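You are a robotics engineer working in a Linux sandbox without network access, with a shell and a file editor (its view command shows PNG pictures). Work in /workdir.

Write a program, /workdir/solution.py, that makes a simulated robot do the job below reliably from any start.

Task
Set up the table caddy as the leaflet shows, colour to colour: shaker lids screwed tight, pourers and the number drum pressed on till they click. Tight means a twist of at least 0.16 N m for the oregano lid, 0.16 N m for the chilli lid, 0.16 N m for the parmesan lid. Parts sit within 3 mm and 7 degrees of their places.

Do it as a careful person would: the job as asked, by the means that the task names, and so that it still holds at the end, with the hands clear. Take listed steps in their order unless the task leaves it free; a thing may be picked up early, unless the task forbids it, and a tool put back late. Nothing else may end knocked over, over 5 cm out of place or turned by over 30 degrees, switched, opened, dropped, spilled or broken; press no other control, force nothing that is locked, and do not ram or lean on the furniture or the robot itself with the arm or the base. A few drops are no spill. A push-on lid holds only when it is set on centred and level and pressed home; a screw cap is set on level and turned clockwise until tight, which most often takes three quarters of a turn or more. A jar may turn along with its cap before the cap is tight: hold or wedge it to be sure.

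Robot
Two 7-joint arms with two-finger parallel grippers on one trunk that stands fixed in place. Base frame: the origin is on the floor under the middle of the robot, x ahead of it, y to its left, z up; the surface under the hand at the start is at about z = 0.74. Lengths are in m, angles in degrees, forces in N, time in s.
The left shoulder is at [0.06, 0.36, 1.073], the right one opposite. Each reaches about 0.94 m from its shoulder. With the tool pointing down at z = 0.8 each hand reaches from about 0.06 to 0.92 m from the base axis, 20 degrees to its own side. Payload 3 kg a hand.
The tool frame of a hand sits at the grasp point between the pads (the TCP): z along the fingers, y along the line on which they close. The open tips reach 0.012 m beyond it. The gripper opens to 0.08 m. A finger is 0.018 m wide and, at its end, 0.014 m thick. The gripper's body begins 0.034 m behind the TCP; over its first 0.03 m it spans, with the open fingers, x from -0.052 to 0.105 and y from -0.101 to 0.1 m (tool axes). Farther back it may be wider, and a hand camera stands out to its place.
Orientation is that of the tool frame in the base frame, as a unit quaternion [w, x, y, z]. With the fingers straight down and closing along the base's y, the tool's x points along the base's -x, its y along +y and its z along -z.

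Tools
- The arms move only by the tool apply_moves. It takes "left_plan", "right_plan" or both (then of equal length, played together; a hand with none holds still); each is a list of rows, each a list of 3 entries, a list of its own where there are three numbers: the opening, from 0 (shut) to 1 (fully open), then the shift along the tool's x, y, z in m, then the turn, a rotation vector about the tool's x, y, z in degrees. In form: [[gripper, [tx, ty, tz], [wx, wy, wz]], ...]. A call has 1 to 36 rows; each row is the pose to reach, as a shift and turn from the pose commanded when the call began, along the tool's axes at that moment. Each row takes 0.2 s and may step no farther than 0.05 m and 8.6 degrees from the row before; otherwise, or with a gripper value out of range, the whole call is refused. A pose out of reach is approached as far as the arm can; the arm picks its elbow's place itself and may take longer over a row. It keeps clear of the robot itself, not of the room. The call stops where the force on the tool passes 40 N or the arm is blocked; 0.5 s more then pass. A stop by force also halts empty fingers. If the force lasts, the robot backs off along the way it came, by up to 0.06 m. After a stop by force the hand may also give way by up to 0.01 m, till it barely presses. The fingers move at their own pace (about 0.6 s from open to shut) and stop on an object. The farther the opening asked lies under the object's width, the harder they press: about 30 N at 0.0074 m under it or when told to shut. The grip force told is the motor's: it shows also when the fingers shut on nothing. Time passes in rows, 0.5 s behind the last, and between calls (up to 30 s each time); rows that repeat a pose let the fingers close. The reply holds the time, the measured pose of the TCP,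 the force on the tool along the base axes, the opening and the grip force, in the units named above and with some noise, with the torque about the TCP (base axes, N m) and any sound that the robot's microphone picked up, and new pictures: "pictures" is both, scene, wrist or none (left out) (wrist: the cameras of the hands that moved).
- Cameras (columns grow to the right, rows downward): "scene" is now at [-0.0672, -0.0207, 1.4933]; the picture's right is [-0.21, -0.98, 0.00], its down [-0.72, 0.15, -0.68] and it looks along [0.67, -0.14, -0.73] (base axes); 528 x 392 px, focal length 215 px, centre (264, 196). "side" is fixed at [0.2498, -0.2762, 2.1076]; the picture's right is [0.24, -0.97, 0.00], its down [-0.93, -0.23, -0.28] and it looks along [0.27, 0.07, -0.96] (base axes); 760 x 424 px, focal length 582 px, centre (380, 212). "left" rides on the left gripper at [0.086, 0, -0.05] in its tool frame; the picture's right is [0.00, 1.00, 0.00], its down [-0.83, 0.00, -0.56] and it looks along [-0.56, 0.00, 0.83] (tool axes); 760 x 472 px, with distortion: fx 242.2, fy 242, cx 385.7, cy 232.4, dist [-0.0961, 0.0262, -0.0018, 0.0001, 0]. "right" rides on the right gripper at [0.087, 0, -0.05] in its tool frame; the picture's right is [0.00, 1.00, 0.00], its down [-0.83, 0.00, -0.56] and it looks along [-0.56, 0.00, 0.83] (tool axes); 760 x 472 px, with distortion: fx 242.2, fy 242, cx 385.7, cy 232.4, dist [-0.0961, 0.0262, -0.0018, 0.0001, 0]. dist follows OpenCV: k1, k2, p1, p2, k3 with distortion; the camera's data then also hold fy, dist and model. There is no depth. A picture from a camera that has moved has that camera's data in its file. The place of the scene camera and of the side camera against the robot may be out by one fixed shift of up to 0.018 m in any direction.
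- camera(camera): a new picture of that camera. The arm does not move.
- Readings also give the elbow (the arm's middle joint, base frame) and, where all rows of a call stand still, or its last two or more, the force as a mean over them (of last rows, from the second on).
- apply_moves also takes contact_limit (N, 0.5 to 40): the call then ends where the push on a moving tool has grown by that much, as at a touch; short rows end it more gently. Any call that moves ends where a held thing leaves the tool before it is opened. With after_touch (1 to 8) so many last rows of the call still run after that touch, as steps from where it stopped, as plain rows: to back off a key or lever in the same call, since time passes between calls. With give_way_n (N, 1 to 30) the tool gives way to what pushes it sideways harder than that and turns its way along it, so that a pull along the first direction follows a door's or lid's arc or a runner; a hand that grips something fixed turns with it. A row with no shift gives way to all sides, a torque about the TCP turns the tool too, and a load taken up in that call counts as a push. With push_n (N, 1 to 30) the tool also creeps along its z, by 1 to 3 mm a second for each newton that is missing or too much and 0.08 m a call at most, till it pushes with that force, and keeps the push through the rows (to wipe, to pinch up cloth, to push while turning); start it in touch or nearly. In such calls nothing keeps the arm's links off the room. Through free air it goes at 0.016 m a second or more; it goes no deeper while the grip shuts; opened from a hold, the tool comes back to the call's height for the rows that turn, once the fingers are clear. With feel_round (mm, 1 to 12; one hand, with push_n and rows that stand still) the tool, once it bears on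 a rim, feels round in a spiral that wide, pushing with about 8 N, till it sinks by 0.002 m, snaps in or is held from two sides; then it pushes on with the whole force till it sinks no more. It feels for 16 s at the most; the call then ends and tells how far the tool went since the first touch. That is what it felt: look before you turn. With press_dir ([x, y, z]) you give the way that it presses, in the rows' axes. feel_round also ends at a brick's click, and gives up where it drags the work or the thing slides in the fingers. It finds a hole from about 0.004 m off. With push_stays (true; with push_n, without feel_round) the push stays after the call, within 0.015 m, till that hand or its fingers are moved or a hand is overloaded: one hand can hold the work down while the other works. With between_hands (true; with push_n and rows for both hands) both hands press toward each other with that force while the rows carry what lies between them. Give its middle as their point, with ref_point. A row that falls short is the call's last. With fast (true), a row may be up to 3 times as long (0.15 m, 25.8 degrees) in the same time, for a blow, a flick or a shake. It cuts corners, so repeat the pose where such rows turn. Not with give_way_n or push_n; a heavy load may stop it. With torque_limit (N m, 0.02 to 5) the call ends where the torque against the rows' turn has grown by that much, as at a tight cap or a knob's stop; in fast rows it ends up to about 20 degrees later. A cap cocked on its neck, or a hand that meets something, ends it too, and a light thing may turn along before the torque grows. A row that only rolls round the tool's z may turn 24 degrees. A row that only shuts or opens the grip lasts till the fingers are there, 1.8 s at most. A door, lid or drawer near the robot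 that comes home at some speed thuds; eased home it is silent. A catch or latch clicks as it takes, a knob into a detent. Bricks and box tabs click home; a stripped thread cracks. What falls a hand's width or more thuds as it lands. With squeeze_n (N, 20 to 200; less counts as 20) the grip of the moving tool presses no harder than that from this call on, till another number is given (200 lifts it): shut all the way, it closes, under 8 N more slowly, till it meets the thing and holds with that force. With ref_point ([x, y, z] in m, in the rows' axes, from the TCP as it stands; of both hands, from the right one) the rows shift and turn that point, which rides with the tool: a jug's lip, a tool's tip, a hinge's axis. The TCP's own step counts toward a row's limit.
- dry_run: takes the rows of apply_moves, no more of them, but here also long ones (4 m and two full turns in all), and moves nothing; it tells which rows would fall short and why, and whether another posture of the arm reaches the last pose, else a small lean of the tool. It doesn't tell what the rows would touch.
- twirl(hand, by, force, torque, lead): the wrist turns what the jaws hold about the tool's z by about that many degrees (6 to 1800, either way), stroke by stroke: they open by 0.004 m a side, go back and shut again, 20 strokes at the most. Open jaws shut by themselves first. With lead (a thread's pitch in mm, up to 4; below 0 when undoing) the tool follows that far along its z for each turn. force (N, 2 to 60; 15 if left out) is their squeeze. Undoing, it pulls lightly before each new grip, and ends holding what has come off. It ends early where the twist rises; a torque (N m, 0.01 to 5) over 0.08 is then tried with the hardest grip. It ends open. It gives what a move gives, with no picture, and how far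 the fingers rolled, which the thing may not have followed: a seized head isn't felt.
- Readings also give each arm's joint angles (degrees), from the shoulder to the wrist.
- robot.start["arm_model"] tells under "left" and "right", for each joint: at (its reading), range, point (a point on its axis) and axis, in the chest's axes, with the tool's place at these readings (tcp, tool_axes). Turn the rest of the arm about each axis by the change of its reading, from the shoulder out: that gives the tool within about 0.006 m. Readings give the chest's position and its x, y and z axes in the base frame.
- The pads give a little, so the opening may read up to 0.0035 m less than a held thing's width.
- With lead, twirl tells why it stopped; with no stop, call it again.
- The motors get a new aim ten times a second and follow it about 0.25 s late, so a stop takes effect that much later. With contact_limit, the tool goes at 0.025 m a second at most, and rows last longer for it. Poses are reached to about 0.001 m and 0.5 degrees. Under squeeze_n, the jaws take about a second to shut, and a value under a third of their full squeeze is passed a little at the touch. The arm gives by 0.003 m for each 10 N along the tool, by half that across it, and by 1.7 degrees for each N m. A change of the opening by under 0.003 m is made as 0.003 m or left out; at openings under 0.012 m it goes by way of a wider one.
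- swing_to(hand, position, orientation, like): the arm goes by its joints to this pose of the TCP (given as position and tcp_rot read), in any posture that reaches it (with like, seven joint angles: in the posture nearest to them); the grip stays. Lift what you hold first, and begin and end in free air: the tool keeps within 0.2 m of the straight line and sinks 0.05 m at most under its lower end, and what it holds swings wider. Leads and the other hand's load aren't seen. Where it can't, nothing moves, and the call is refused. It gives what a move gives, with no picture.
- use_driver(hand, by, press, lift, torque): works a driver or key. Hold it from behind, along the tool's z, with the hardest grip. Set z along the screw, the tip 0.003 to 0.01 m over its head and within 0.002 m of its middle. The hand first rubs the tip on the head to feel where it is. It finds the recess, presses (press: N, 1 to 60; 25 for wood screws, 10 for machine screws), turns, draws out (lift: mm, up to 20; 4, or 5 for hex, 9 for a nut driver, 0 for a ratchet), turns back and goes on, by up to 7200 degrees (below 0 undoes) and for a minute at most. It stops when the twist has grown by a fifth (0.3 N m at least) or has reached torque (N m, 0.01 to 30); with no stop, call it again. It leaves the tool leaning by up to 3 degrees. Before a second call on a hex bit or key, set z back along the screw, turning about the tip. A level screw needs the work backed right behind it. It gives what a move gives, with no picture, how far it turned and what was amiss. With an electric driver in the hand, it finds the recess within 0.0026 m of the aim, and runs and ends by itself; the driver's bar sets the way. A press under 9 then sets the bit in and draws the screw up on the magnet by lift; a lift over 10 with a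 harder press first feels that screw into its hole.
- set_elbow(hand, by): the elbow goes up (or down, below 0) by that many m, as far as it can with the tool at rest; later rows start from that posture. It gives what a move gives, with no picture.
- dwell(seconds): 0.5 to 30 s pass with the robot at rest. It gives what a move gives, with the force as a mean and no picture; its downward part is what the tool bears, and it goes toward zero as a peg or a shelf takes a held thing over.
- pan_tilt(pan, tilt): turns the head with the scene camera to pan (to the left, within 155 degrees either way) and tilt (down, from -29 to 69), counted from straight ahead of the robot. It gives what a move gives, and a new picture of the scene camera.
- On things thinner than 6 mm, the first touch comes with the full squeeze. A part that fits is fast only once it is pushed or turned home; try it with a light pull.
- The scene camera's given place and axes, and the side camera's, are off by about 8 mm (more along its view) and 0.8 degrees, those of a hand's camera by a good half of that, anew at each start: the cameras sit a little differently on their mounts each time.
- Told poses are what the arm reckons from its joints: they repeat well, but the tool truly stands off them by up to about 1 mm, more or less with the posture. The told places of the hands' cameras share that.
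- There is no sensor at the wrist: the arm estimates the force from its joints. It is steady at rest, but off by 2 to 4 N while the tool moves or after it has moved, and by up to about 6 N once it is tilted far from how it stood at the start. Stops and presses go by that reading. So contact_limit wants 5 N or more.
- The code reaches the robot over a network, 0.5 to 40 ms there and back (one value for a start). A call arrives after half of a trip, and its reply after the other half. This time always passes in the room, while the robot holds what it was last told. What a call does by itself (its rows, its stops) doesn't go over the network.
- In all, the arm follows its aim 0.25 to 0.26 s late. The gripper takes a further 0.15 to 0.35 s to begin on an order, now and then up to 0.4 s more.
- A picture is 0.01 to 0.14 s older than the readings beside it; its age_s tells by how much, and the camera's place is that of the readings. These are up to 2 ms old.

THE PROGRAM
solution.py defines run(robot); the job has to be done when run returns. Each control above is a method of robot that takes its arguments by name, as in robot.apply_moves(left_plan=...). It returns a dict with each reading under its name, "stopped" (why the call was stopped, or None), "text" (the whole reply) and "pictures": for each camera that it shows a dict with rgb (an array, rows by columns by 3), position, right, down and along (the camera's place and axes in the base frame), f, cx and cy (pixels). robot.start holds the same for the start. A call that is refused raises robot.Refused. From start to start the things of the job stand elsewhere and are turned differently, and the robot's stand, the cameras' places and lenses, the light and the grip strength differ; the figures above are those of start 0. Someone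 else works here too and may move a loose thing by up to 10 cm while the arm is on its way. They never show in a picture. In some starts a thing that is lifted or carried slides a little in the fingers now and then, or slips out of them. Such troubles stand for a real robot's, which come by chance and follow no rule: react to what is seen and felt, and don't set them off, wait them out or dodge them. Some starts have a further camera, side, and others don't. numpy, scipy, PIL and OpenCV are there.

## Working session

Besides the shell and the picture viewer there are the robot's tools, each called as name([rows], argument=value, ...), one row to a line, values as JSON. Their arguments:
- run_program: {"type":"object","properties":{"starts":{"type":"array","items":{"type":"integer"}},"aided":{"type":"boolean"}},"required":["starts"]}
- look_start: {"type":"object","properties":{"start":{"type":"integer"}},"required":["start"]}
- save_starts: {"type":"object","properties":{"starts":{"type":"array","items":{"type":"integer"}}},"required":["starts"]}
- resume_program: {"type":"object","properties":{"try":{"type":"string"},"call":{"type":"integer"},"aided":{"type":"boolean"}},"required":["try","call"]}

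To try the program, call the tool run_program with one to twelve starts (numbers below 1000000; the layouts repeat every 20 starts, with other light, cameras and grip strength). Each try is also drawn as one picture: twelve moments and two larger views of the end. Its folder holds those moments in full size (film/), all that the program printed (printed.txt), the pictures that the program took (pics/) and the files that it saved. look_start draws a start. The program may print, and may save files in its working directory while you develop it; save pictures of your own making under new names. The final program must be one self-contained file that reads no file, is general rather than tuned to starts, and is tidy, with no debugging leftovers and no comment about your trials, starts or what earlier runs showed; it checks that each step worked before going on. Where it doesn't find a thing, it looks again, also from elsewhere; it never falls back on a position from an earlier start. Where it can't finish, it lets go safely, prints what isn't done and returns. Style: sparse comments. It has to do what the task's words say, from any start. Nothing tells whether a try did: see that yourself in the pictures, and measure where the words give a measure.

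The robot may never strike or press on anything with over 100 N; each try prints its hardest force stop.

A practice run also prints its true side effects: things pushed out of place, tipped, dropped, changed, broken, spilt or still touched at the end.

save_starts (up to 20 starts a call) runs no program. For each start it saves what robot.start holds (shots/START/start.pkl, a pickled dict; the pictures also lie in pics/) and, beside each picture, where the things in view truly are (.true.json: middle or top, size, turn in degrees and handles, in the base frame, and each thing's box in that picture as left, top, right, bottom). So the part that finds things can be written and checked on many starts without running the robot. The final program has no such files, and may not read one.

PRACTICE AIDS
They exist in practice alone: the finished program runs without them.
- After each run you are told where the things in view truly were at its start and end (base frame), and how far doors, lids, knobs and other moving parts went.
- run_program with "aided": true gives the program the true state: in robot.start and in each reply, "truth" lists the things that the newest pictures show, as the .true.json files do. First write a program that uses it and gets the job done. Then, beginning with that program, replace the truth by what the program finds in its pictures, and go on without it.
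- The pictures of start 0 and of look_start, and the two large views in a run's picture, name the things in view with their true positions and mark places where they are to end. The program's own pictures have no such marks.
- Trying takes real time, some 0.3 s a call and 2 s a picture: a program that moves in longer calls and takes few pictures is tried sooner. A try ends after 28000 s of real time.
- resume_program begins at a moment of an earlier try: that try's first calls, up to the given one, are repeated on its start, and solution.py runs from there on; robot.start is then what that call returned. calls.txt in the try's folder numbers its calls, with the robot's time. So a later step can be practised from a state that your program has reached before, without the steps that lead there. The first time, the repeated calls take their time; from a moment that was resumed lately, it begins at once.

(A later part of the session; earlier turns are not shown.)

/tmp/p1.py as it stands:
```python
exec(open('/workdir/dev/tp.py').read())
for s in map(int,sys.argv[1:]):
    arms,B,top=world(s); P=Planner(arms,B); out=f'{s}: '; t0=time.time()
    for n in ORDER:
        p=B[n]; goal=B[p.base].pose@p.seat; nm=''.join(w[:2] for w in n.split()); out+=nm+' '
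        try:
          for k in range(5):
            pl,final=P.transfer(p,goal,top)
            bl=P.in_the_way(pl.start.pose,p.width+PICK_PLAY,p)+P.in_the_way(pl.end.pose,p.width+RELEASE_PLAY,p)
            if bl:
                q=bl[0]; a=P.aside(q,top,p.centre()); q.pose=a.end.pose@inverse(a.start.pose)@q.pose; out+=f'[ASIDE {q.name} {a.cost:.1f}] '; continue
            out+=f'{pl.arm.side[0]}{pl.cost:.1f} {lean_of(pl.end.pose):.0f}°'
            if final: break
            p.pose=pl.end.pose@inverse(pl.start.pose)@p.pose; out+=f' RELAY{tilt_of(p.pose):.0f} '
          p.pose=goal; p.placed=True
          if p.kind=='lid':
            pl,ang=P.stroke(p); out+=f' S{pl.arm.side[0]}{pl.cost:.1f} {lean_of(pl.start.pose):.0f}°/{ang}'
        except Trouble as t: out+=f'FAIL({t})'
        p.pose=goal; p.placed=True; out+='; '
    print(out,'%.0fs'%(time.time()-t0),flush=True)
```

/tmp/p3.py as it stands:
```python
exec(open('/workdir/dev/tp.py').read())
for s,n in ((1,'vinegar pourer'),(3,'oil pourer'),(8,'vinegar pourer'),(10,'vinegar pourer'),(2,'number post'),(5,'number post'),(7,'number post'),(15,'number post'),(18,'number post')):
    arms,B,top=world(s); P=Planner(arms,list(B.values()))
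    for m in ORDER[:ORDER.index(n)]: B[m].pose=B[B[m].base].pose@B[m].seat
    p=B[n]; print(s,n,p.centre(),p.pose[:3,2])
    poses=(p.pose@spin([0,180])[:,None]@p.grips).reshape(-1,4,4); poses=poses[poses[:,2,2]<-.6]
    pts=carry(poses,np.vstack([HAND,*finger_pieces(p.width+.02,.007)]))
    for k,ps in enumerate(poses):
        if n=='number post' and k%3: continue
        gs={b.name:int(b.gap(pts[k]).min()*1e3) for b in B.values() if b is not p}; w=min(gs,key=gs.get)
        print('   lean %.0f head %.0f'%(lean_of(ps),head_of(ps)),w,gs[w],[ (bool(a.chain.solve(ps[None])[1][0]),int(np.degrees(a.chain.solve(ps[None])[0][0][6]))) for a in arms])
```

```bash
cd /workdir && wc -l src/*.py && cat src/p1.py && cat src/p3.py
```

```text
  347 src/p1.py
  294 src/p2.py
  447 src/p3.py
  555 src/p4.py
 1643 total
"""Sets up the table caddy in the leaflet's order, guided by the wrist cameras."""
from collections import namedtuple
from itertools import product

import cv2
import numpy as np
from scipy.ndimage import gaussian_filter, gaussian_filter1d, maximum_filter
from scipy.spatial.transform import Rotation

cv2.setNumThreads(1)
RANDOM = np.random.default_rng(0)

TABLE = 0.74
DECK, WELL_FLOOR = 0.026, 0.008
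RIM, RIM_WIDTH = (0, 0.0782, 0.025), 0.0116
WELLS = {
    "oil cruet": (-0.098, 0.048, 0, 0, 0.02465),
    "vinegar cruet": (0.098, 0.048, 0, 0, 0.02465),
    "napkin bundle": (0, 0.056, 0.05144, 0.01644, 0),
    "number post": (0, 0.006, 0.0103, 0.0103, 0),
    "oregano shaker": (-0.098, -0.048, 0, 0, 0.02267),
    "chilli shaker": (-0.033, -0.048, 0, 0, 0.02267),
    "parmesan shaker": (0.033, -0.048, 0, 0, 0.02267),
    "toothpick dispenser": (0.098, -0.048, 0, 0, 0.01668),
}
LIQUIDS, SPICES = ("oil", "vinegar"), ("oregano", "chilli", "parmesan")
SIDE_LEANS = (45, 55, 65, 75, 90, 110, -65, -75, -90, -110, -130)
ORDER = ["oil cruet", "vinegar cruet", "oil pourer", "vinegar pourer", "napkin bundle", "number post", "number drum",
         "chilli shaker", "parmesan shaker", "oregano shaker", "chilli lid", "parmesan lid", "oregano lid",
         "toothpick dispenser"]
COLOURS = {"oil": "yellow", "vinegar": "purple", "oregano": "green", "chilli": "red", "parmesan": "blue"}


# ---------------------------------------------------------------- geometry

def frame(position=(0, 0, 0), rotation=(0, 0, 0)):
    """Poses (4 x 4) from positions and rotation vectors in degrees."""
    position, rotation = np.broadcast_arrays(np.asarray(position, float), np.asarray(rotation, float))
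    pose = np.zeros(position.shape[:-1] + (4, 4))
    turns = Rotation.from_rotvec(rotation.reshape(-1, 3).copy(), degrees=True)
    pose[..., :3, :3] = turns.as_matrix().reshape(position.shape + (3,))
    pose[..., :3, 3] = position
    pose[..., 3, 3] = 1
    return pose


def up(height):
    return frame(np.multiply.outer(height, (0, 0, 1)))


def spin(degrees):
    return frame(rotation=np.multiply.outer(degrees, (0, 0, 1)))


def pitch(degrees):
    return frame(rotation=np.multiply.outer(degrees, (0, 1, 0)))


def tool(heading, lean):
    """Fingers down, then tipped forward by lean (the camera sinks) and turned to heading."""
    return spin(heading) @ pitch(180 - np.asarray(lean))


inverse = np.linalg.inv


def carry(pose, points):
    return points @ np.swapaxes(pose[..., :3, :3], -1, -2) + pose[..., None, :3, 3]


def steps_of(pose):
    """The shift and the rotation vector in degrees of one pose."""
    return np.r_[pose[:3, 3], Rotation.from_matrix(pose[:3, :3]).as_rotvec(degrees=True)]


def unit(vectors):
    return vectors / (np.linalg.norm(vectors, axis=-1, keepdims=True) + 1e-12)


def tilt_of(pose):
    return np.degrees(np.arccos(np.clip(pose[..., 2, 2], -1, 1)))


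def ramp(value, low, high):
    return np.clip((value - low) / (high - low), 0, 1)


def contour(a, b, r, spacing):
    """Points and outward normals round a circle of radius r or a rectangle of half sides a, b."""
    if r:
        angles = np.linspace(0, 2 * np.pi, max(8, round(2 * np.pi * r / spacing)), endpoint=False)
        normals = np.stack([np.cos(angles), np.sin(angles), 0 * angles], 1)
        return r * normals, normals
    points, normals = [], []
    for normal, offset, half in (((1, 0), a, b), ((0, 1), b, a), ((-1, 0), a, b), ((0, -1), b, a)):
        count = max(2, round(2 * half / spacing))
        for along in (np.arange(count) + 0.5 - count / 2) * 2 * half / count:
            points.append((normal[0] * offset - normal[1] * along, normal[1] * offset + normal[0] * along, 0))
            normals.append((*normal, 0))
    return np.array(points), np.array(normals, float)


def box_points(low, high, spacing):
    axes = [np.linspace(a, b, 2 + int((b - a) / spacing)) for a, b in zip(low, high)]
    grid = np.stack(np.meshgrid(*axes), -1).reshape(-1, 3)
    return grid[(np.isclose(grid, low) | np.isclose(grid, high)).any(1)]


class Solid(namedtuple("Solid", "low high r a b side ends", defaults=(0, 0, 0, None, None))):
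    """A cylinder (r) or a box (half sides a, b) on a body's z axis, with the tints of its faces."""

    def gap(self, points, overhang=False):
        """Distances from the solid; with overhang, the room under it counts as taken."""
        x, y = abs(points[..., 0]) - self.a, abs(points[..., 1]) - self.b
        flat = np.hypot(np.maximum(x, 0), np.maximum(y, 0)) + np.minimum(np.maximum(x, y), 0) - self.r
        tall = np.maximum(self.low - overhang - points[..., 2], points[..., 2] - self.high)
        return np.hypot(np.maximum(flat, 0), np.maximum(tall, 0)) + np.minimum(np.maximum(flat, tall), 0)

    def corners(self):
        if self.r:
            rim = contour(0, 0, self.r, self.r / 2)[0]
        else:
            rim = np.array([(x, y, 0) for x in (-self.a, self.a) for y in (-self.b, self.b)])
        return np.vstack([rim + (0, 0, self.low), rim + (0, 0, self.high)])

    def skin(self):
        rim = contour(self.a, self.b, self.r, 0.013)[0]
        heights = np.linspace(self.low, self.high, 2 + int((self.high - self.low) / 0.013))
        return np.vstack([rim + (0, 0, z) for z in heights])

    def marks(self, spacing):
        """Sample points of the tinted faces as (tint, points, normals)."""
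        rim, normals = contour(self.a, self.b, self.r, spacing)
        if self.side:
            count = max(2, round((self.high - self.low) / spacing))
            for z in self.low + (np.arange(count) + 0.5) * (self.high - self.low) / count:
                yield self.side, rim + (0, 0, z), normals
        if self.ends:
            face = np.vstack([0.85 * rim, 0.45 * rim[::2]])
            for z, way in ((self.low, -1), (self.high, 1)):
                yield self.ends, face + (0, 0, z), np.tile((0, 0, way), (len(face), 1))

    def outline(self, eye):
        """Borders of the tinted region as seen from eye, as (points, tangents, outward directions)."""
        rim, normals = contour(self.a, self.b, self.r, 0.002)
        tangents = np.cross((0, 0, 1), normals)
        facing = (unit(eye - rim - (0, 0, self.high)) * normals).sum(1)
        for z, way in ((self.low, -1), (self.high, 1)):
            if self.ends and (eye[2] - z) * way > 0:
                shown = facing < 0
                yield rim[shown] + (0, 0, z), tangents[shown], normals[shown]
            else:
                shown = facing > 0.05
                yield rim[shown] + (0, 0, z), tangents[shown], np.tile((0, 0, way), (shown.sum(), 1))
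        if self.r:
            half = np.arccos(min(1, self.r / np.hypot(*eye[:2])))
            angles = np.arctan2(eye[1], eye[0]) + np.array([-half, half] if half else [])
            flanks = [(self.r * n, n) for n in np.stack([np.cos(angles), np.sin(angles), 0 * angles], 1)]
        else:
            flanks = []
            for x, y in ((1, 1), (1, -1), (-1, 1), (-1, -1)):
                sees_x, sees_y = eye[0] * x > self.a, eye[1] * y > self.b
                if sees_x != sees_y:
                    flanks.append((np.array([x * self.a, y * self.b, 0]), (0, y, 0) if sees_x else (x, 0, 0)))
        heights = np.arange(self.low + 0.001, self.high, 0.002)[:, None] * (0, 0, 1)
        for foot, normal in flanks:
            yield foot + heights, np.tile((0, 0, 1), (len(heights), 1)), np.tile(normal, (len(heights), 1))


class Body:
    """A thing on the table. Its frame sits in the middle of its base, with z along its axis."""

    def __init__(self, name, solids, turns=0, lying=False):
        self.name, self.kind = name, name.split()[-1]
        self.solids, self.turns, self.lying = solids, turns, lying
        self.pose, self.placed, self.base = None, False, None
        self.stances = [lying]
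        self.corners = np.vstack([solid.corners() for solid in solids])
        self.height = self.corners[:, 2].max()
        self.radius = np.hypot(*self.corners[:, :2].T).max()
        self.key = max(solids, key=lambda solid: (solid.side not in (None, "filled", "white"), solid.side == "white"))
        self.heart = np.array([[0, 0, (self.key.low + self.key.high) / 2]])

    def stance(self, lying):
        """The pose at rest on the table, centred on the origin."""
        if not lying:
            return up(TABLE)
        roll = spin(90) if self.key.a > self.key.b else np.eye(4)
        rest = pitch(90) @ roll @ frame(-self.heart[0])
        return up(TABLE - carry(rest, self.corners)[:, 2].min()) @ rest

    def centre(self):
        return carry(self.pose, up(self.height / 2)[:3, 3])[0]

    def gap(self, points):
        local = carry(inverse(self.pose).astype(points.dtype), points)
        return np.min([solid.gap(local, bool(self.pose[2, 2] > 0.9)) for solid in self.solids], 0)

    def marks(self):
        spacing = max(0.007, self.radius / 8, self.height / 12)
        return [mark for solid in self.solids for mark in solid.marks(spacing)]

    def surround(self, pose):
        """Marks of the bare table just round the body."""
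        corners = carry(pose, self.corners)
        angles = np.radians(np.arange(0, 360, 15))
        ways = np.stack([np.cos(angles), np.sin(angles)], 1)
        ring = cv2.convexHull((corners[:, None, :2] + 0.007 * ways).reshape(-1, 2).astype(np.float32))[:, 0]
        ring = np.vstack([ring, ring[:1]])
        run = np.r_[0, np.linalg.norm(np.diff(ring, axis=0), axis=1).cumsum()]
        stops = np.linspace(0, run[-1], 32, endpoint=False)
        points = np.stack([np.interp(stops, run, ring[:, 0]), np.interp(stops, run, ring[:, 1]), 0 * stops + TABLE], 1)
        outward = unit(np.cross(np.roll(points, -1, 0) - np.roll(points, 1, 0), (0, 0, 1)))
        normals = unit(outward * min(0.04, corners[:, 2].max() - TABLE) + (0, 0, 0.007))
        return "table", carry(inverse(pose), points), normals @ pose[:3, :3]

    def outline(self, eye):
        for solid in self.solids:
            if solid.side == self.key.side or solid.ends:
                for piece in solid.outline(eye):
                    yield (solid.side, *piece)


class Caddy(Body):
    def __init__(self):
        super().__init__("table caddy", [Solid(0, DECK, a=0.135, b=0.084, side="wood")], turns=1)
        self.empty = set(WELLS)

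    def marks(self):
        grid = np.stack(np.meshgrid(np.linspace(-0.129, 0.129, 13), np.linspace(-0.079, 0.079, 9), [DECK]), -1)
        grid = grid.reshape(-1, 3)
        marks = []
        for name, (x, y, a, b, r) in WELLS.items():
            grid = grid[Solid(0, 1, r, a, b).gap(grid - (x, y, 0)) > 0.002]
            colour = COLOURS.get(name.split()[0])
            if colour and len(self.empty) == len(WELLS):
                marks.append((colour, contour(0, 0, 0.009, 1)[0] + (x, y, WELL_FLOOR)))
        return [(tint, points, np.tile((0, 0, 1), (len(points), 1))) for tint, points in [("wood", grid)] + marks]

    def outline(self, eye):
        rim, normals = contour(self.key.a, self.key.b, 0, 0.004)
        far = ((eye - rim) * normals).sum(1) < 0
        yield "wood", rim[far] + (0, 0, DECK), np.cross((0, 0, 1), normals[far]), normals[far]
        for name in sorted(self.empty):
            x, y, a, b, r = WELLS[name]
            rim, normals = contour(a, b, r, 0.003)
            yield "light", rim + (x, y, DECK), np.cross((0, 0, 1), normals), -normals


class Leaflet(Body):
    """The tent card, with its printed face toward -y."""

    def __init__(self):
        slabs = [Solid(z, z + 0.0265, a=0.21, b=0.0965 * (1 - z / 0.265), side="white")
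                 for z in np.arange(10) * 0.0265]
        super().__init__("leaflet", slabs, turns=1)

    def marks(self):
        x, part = np.meshgrid(np.linspace(-0.203, 0.203, 15), (0.02, 0.1, 0.25, 0.45, 0.7, 0.97))
        points = np.stack([x, -0.0965 * (1 - part), 0.265 * part], -1).reshape(-1, 3)
        return [("white", points, np.tile((0, -0.94, 0.34), (len(points), 1)))]


def finger_pieces(opening, spacing):
    """Points on the convex pieces of both fingers."""
    pieces = []
    for low, high in ((-0.008, 0.012), (-0.021, -0.008), (-0.034, -0.021)):
        x, part, z = box_points((-0.009, 0, low), (0.009, 0.016, high), spacing).T
        inner, outer = (np.interp(z, (-0.021, -0.008, 0.012), ys) for ys in ((0.005, 0, 0), (0.026, 0.017, 0.014)))
        y = opening / 2 + inner + (outer - inner) * part / 0.016
        pieces += [np.stack([x, y, z], 1), np.stack([x, -y, z], 1)]
    return pieces


def tip_depth(lean):
    """How far the fingertips of a leaning hand reach below the TCP."""
    return 0.012 * np.cos(np.radians(lean)) + 0.009 * abs(np.sin(np.radians(lean)))


PALM = [box_points(low, high, spacing) for low, high, spacing in (
    ((-0.019, -0.102, -0.05), (0.019, 0.1, -0.034), 0.01), ((-0.024, -0.103, -0.105), (0.024, 0.1, -0.05), 0.013))]
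HAND = np.vstack(PALM + [
    box_points((-0.052, -0.017, -0.085), (-0.028, 0.017, -0.048), 0.01),
    carry(frame((0.087, 0, -0.05), (0, -34, 0)), box_points((-0.0125,) * 3, (0.0125,) * 3, 0.009)),
    np.linspace((0.02, 0, -0.08), (0.08, 0, -0.052), 10),
    box_points((-0.045, -0.045, -0.16), (0.045, 0.085, -0.115), 0.02)])


class Part(Body):
    """A body that goes onto a base: seat is its place there, and entry how far it sinks to get there."""

    def __init__(self, name, solids, width, base=None, seat=0, entry=DECK - WELL_FLOOR, **traits):
        super().__init__(name, solids, **traits)
        self.width, self.base, self.entry, self.relayed = width, base or "table caddy", entry, False
        self.seat = up(seat) if base else frame((*WELLS[name][:2], WELL_FLOOR))
        self.skin = np.vstack([solid.skin() for solid in solids])
        self.grips, self.grip_costs = np.zeros((0, 4, 4)), np.zeros(0)

    def allow(self, heights, leans, offsets=(0,), best=10):
        """Adds the ways to hold it that keep the palm and the camera off it and the fingertips off the table."""
        for height, lean, offset in product(heights, leans, offsets):
            if abs(lean) < 45:
                height = max(height, tip_depth(lean) + 0.002)
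            else:
                offset -= np.sign(lean) * max(0, tip_depth(90 - abs(lean)) + 0.002 - self.width / 2)
            grip = frame((offset, 0, height)) @ tool(0, lean)
            if min(solid.gap(carry(grip, HAND)).min() for solid in self.solids) > 0.003:
                self.grips = np.concatenate([self.grips, grip[None]])
                self.grip_costs = np.r_[self.grip_costs, abs(lean - best) / 30 + 10 * abs(offset)]
        return self


def make_parts():
    """The parts in the order in which they are looked for, the most distinct ones first."""
    parts = [Part("napkin bundle", [
        Solid(0, 0.036, a=0.05, b=0.015, side="white"), Solid(0.036, 0.06, a=0.05, b=0.015, side="blue"),
        Solid(0.06, 0.085, a=0.05, b=0.015, side="white", ends="white")], 0.03, turns=2)
< truncated lines 324-555 >
...orners.max(0)
                if (least < high).all() and (most > low).all():
                    near = points[..., 2] < most[2] + far
                    for k in (0, 1):
                        near &= abs(points[..., k] - (least[k] + most[k]) / 2) < (most[k] - least[k]) / 2 + far
                    gap = np.full(near.shape, far, np.float32)
                    gap[near] = body.gap(points[near])
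                    gaps[body] = gap.min(1)
        return gaps

    def least_gap(self, points, skip=(), far=0.03):
        return np.min([np.full(len(points), far), *self.gaps(points, skip, far).values()], 0)

    def crowding(self, poses, opening, part):
        """A cost that grows as the hand nears things other than the part; endless where it hits a fixed one."""
        points = carry(poses.astype(np.float32), hand_points(opening))
        hand, fingers = points[:, :len(HAND)], points[:, len(HAND):]
        base = self.bodies.get(part.base) if part and part.base != "table caddy" else None
        gaps, finger_gaps = self.gaps(hand, [part]), self.gaps(fingers, [part, base])
        headroom = hand[..., 2].min(1) - TABLE
        costs = np.where((headroom < 0.003) | (fingers[..., 2].min(1) < TABLE), np.inf, 4 * ramp(headroom, 0.012, 0) ** 3)
        for body in {**gaps, **finger_gaps}:
            gap = np.minimum(gaps.get(body, 1), 1.5 * finger_gaps.get(body, 1) + 0.002)
            loose = isinstance(body, Part) and not body.placed
            costs += np.where(gap > 0.002 + 0.002 * loose, 5 * ramp(gap, 0.02, 0) ** 3, IN_THE_WAY if loose else np.inf)
        return costs

    def in_the_way(self, pose, opening, part):
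        gaps = self.gaps(carry(pose[None], hand_points(opening)), [part])
        return [body for body, gap in gaps.items() if gap[0] < 0.001 and isinstance(body, Part) and not body.placed]

    def arm_gap(self, arm, joints):
        """The room that the arm's links leave to the things, the table's sides and the other arm at rest."""
        links = arm.chain.links(joints)
        other = next(one for one in self.arms if one is not arm)
        theirs = np.vstack([other.chain.links(other.rest.joints[None])[0], carry(other.rest.pose, HAND[::25])])
        apart = np.linalg.norm(links[:, :, None] - theirs, axis=-1).min((1, 2)) - 0.17
        return np.min([self.least_gap(links, [arm.load], 0.12) - 0.06, links[..., 2].min(1) - TABLE - 0.07,
                       0.72 - abs(links[..., 1]).max(1), apart], 0)

    def postures(self, arm, poses, costs):
        """Adds the cost of reaching each pose from above to its cost, and gives the postures."""
        costs, joints = costs.copy(), np.zeros((len(poses), 7))
        wrists = poses[:, :3, 3] - 0.2 * poses[:, :3, 2]
        open_ = np.isfinite(costs) & (np.linalg.norm(wrists - arm.chain.points[1], axis=1) < 0.83)
        costs[~open_] = np.inf
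        if open_.any():
            joints[open_], reached = arm.chain.solve(poses[open_])
            raised, lifted = arm.chain.solve(up(0.1) @ poses[open_], joints[open_], 8)
            gap = np.minimum(self.arm_gap(arm, joints[open_]), self.arm_gap(arm, raised))
            effort = np.maximum(arm.chain.strain(joints[open_]), arm.chain.strain(raised)) + 3 * ramp(gap, 0.04, 0) ** 2
            costs[open_] += np.where(reached & lifted & (gap > 0), effort, np.inf)
        return costs, joints

    def holds(self, part, pose, play, grips=None):
        """All ways to have a hand on the part at this pose: for each arm, arrays by grip and by turn of the part."""
        turns = spin(np.arange(0, 360, 360 / (part.turns or 36)))
        poses = pose @ turns @ (part.grips if grips is None else grips)[:, None]
        flat = poses.reshape(-1, 4, 4)
        level = (abs(flat[:, 2, 1]) < 0.08) & (flat[:, 2, 2] < 0.1)
        costs = np.full(len(flat), np.inf)
        if level.any():
            costs[level] = self.crowding(flat[level], part.width + play, part)
        result = {}
        for arm in self.arms:
            cost, joints = self.postures(arm, flat, costs)
            result[arm] = cost.reshape(poses.shape[:2]), poses, joints.reshape(*poses.shape[:2], 7)
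        return result

    def pair(self, part, starts, ends):
        """The plans that take the part from one set of holds to another with one grip, best first."""
        plans = []
        for arm, (grip, grip_cost) in product(self.arms, enumerate(part.grip_costs)):
            (cost_a, poses_a, joints_a), (cost_b, poses_b, joints_b) = ([item[grip] for item in end[arm]] for end in (starts, ends))
            travel = np.linalg.norm(joints_a[:, None] - joints_b, axis=2) + 0.3 * np.linalg.norm(joints_a - arm.joints, axis=1)[:, None]
            total = grip_cost + cost_a[:, None] + cost_b + 0.3 * travel
            i, j = np.unravel_index(total.argmin(), total.shape)
            if np.isfinite(total[i, j]):
                plans.append(Plan(total[i, j], arm, Station(poses_a[i], joints_a[i]), Station(poses_b[j], joints_b[j])))
        return sorted(plans, key=lambda plan: plan.cost)

    def free_poses(self, part, table, lying, shun=None):
        """Resting poses at roomy spots of the table, the handiest first."""
        spots = plane(TABLE + 0.008, (0.55, 0), (0.22, 0.5))[::4, ::4].reshape(-1, 3)
        spots = spots[[inside(table, spot) > 0.03 + lying * part.height / 2 for spot in spots]]
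        room = self.least_gap(spots[:, None], [part], 0.13) - (part.height * 0.6 if lying else part.radius)
        costs = np.linalg.norm(spots - part.centre(), axis=1) + np.hypot(spots[:, 0] - 0.52, spots[:, 1] / 2) - 6 * room
        costs[room < 0.025] = np.inf
        if shun is not None:
            costs[np.linalg.norm(spots[:, None, :2] - shun[:, :2], axis=2).min(1) < 0.15] = np.inf
        for _ in range(4):
            spot = spots[costs.argmin()]
            if np.isfinite(costs.min()):
                for heading in np.arange(0, 360, 45) if lying or part.turns else [0]:
                    yield frame(spot * (1, 1, 0), (0, 0, heading)) @ part.stance(lying)
            costs[np.linalg.norm(spots - spot, axis=1) < 0.15] = np.inf

    def routable(self, part, plans):
        """The first plan along which the part can be reached and carried."""
        for plan in plans[:12]:
            if (self.route(plan.arm, Station(plan.arm.pose, plan.arm.joints), plan.start)
                    and self.route(plan.arm, plan.start, plan.end, part, inverse(plan.start.pose) @ part.pose)):
                return plan
        return None

    def transfer(self, part, goal, table):
        """The next move of a part, and whether it ends at the goal or at a spot where it is to be gripped anew."""
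        starts, ends = self.holds(part, part.pose, PICK_PLAY), self.holds(part, goal, RELEASE_PLAY)
        direct = self.routable(part, self.pair(part, starts, ends))
        floor = least_cost(starts) + least_cost(ends) + RELAY_COST
        if np.isfinite(floor) and (not direct or not part.relayed and direct.cost > floor + 2):
            relays = []
            for lying in {part.lying, False}:
                for pose in self.free_poses(part, table, lying):
                    middles = self.holds(part, pose, PICK_PLAY)
                    first, second = self.pair(part, starts, middles), self.pair(part, middles, ends)
                    relays += [plan._replace(cost=plan.cost + second[0].cost + RELAY_COST) for plan in first[:2] if second]
            relay = self.routable(part, sorted(relays, key=lambda plan: plan.cost))
            if relay and (not direct or relay.cost < direct.cost):
                return relay, False
        if not direct:
            raise Trouble("no way to take it to its place")
        return direct, True

    def aside(self, part, table, shun):
        """A move that takes a part away from the points to be shunned."""
        starts = self.holds(part, part.pose, PICK_PLAY)
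        plans = [plan for pose in self.free_poses(part, table, tilt_of(part.pose) > 45, shun)
                 for plan in self.pair(part, starts, self.holds(part, pose, PICK_PLAY))[:2]]
        plan = self.routable(part, sorted(plans, key=lambda plan: plan.cost))
        if not plan or plan.cost > IN_THE_WAY:
            raise Trouble(f"the {part.name} is in the way")
        return plan

    def stroke(self, lid):
        """The best clockwise stroke with both fingertips on top of the lid, as a plan, and its angle."""
        best, angle = Plan(np.inf, None, None, None), 0
        headings = np.arange(0, -360, -5)
        for lean in (-40, -30, -20, -10, 0, 10, 20, 30, 38):
            poses = up(lid.height + tip_depth(lean)) @ frame(lid.pose[:3, 3]) @ tool(headings, lean)
            crowding = self.crowding(up(-0.004) @ poses, TIP_OPENING, lid)
            for arm in self.arms:
                costs, joints = self.postures(arm, poses, crowding)
                jumps = abs(np.roll(joints, -1, 0) - joints).max(1) > 0.35
                for first, count in product(np.flatnonzero(costs < IN_THE_WAY), range(2, 21)):
                    span = (first + np.arange(count + 1)) % len(headings)
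                    cost = costs[span].max() + 80 / count + 0.5 * np.linalg.norm(joints[first] - arm.joints)
                    if cost < best.cost and not jumps[span[:-1]].any():
                        best, angle = Plan(cost, arm, *(Station(poses[k], joints[k]) for k in span[[0, -1]])), 5 * count
        return best, angle

    def rehearse(self, pose):
        """Sets the caddy up in thought at this pose, giving the scene before each step and the part of that step."""
        bodies = {body.name: body for body in (Caddy(), self.bodies["leaflet"], *make_parts().values())}
        bodies["table caddy"].pose = pose
        for part in map(bodies.get, ORDER):
            yield Planner(self.arms, bodies), part
            part.pose, part.placed = bodies[part.base].pose @ part.seat, True

    def shortest_stroke(self, pose):
        """The angle of the shortest stroke that a lid would allow with the caddy at this pose."""
        return min(trial.stroke(part)[1] for trial, part in list(self.rehearse(pose)) if part.kind == "lid")

    def hemmed_in(self, pose):
        """The loose parts that the filled caddy at this pose would keep the hands from."""
        hemmed = []
        for trial, double in self.rehearse(pose):
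            part = self.bodies[double.name]
            if part.pose is not None and least_cost(trial.holds(double, part.pose, PICK_PLAY)) > 10:
                if np.isfinite(least_cost(self.holds(part, part.pose, PICK_PLAY))):
                    hemmed.append(part)
        return hemmed

    def caddy_move(self):
        """A short pull at the caddy's rim that makes room for turning the lids; None if it would gain little."""
        caddy = self.bodies["table caddy"]
        now = self.shortest_stroke(caddy.pose)
        if now >= 35:
            return None
        grips = frame(RIM) @ tool(*np.array(list(product((0, 180), (-20, 0, 20)))).T)
        plans = []
        for turn in (0, -12, 12, -24, 24):
            goal = frame((-0.044, 0, 0)) @ caddy.pose @ spin(turn)
            gain = min(self.shortest_stroke(goal), 45) - now
            ends = [pose @ grips for pose in (caddy.pose, goal)]
            for arm in self.arms if gain > 5 else []:
                (cost_a, joints_a), (cost_b, joints_b) = (
                    self.postures(arm, poses, self.crowding(poses, RIM_WIDTH + PICK_PLAY, caddy)) for poses in ends)
                costs = cost_a + cost_b + 2 * abs(joints_a - joints_b).max(1) + abs(turn) / 8 - gain
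                plans += [Plan(costs[k], arm, Station(ends[0][k], joints_a[k]), Station(ends[1][k], joints_b[k]))
                          for k in np.flatnonzero(np.isfinite(costs))]
        return min(plans, key=lambda plan: plan.cost, default=None)

    def outline_of(self, arm, load, grasp):
        """Points on the hand and on what it holds, in the tool frame."""
        points = [HAND[::3], *finger_pieces(max(arm.width, load.width if load else 0), 0.012)]
        return np.vstack(points + [carry(grasp, load.skin)] if load else points)

    def passable(self, arm, start, end, load, grasp, slack):
        """Whether the swing from one posture to another keeps clear and keeps the load as upright as it is."""
        joints = np.linspace(start, end, 1 + int(np.ceil(abs(end - start).max() / 0.06)))
        poses = arm.chain.forward(joints)[0]
        path = poses[:, :3, 3]
        if np.linalg.norm(path - np.linspace(path[0], path[-1], len(path)), axis=1).max() > 0.17:
            return False
        if path[:, 2].min() < min(path[0, 2], path[-1, 2]) - 0.04:
            return False
        if load:
            tilts = tilt_of(poses @ grasp)
            if tilts.max() > max(tilts[0], tilts[-1]) + 15:
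                return False
        points = carry(poses, self.outline_of(arm, load, grasp))
        gap = min(self.least_gap(points, [load]).min(), points[..., 2].min() - TABLE)
        return gap > slack and self.arm_gap(arm, joints).min() > 0

    def bridge(self, arm, start, end, load, grasp, slack, splits):
        """Stations for the swings from one station to another, or None."""
        if self.passable(arm, start.joints, end.joints, load, grasp, slack):
            return [end]
        if not splits:
            return None
        joints = (start.joints + end.joints)[None] / 2
        pose = arm.chain.forward(joints)[0][0]
        if load and max(tilt_of(start.pose @ grasp), tilt_of(end.pose @ grasp)) < 30:
            axis = (pose @ grasp)[:3, 2]
            pose[:3, :3] = Rotation.align_vectors([(0, 0, 1)], [axis])[0].as_matrix() @ pose[:3, :3]
        pose[:3, 3] = (start.pose[:3, 3] + end.pose[:3, 3]) / 2 + (-0.03, 0, 0.03)
        joints, reached = arm.chain.solve(pose[None], joints)
        middle = Station(pose, joints[0])
        first = reached[0] and self.bridge(arm, start, middle, load, grasp, slack, splits - 1)
        second = first and self.bridge(arm, middle, end, load, grasp, slack, splits - 1)
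        return second and first + second or None

    def route(self, arm, start, end, load=None, grasp=None, above=0.06):
        """A lift straight up from start, then the stations up to one at least so far above end; or None."""
        ends = np.array([start.pose, end.pose])
        lowest = carry(ends, self.outline_of(arm, load, grasp))[..., 2].min(1) - TABLE
        for slack, splits, floor in product((0.02, 0.007), range(3), FLOORS):
            lifts = np.maximum(floor - lowest, (0, above))
            poses = up(lifts) @ ends
            joints, reached = arm.chain.solve(poses, np.array([start.joints, end.joints]))
            if reached.all() and all(self.passable(arm, one, one, load, grasp, slack) for one in joints):
                stations = self.bridge(arm, *map(Station, poses, joints), load, grasp, slack, splits)
                if stations:
                    return lifts[0], stations
        return None
```

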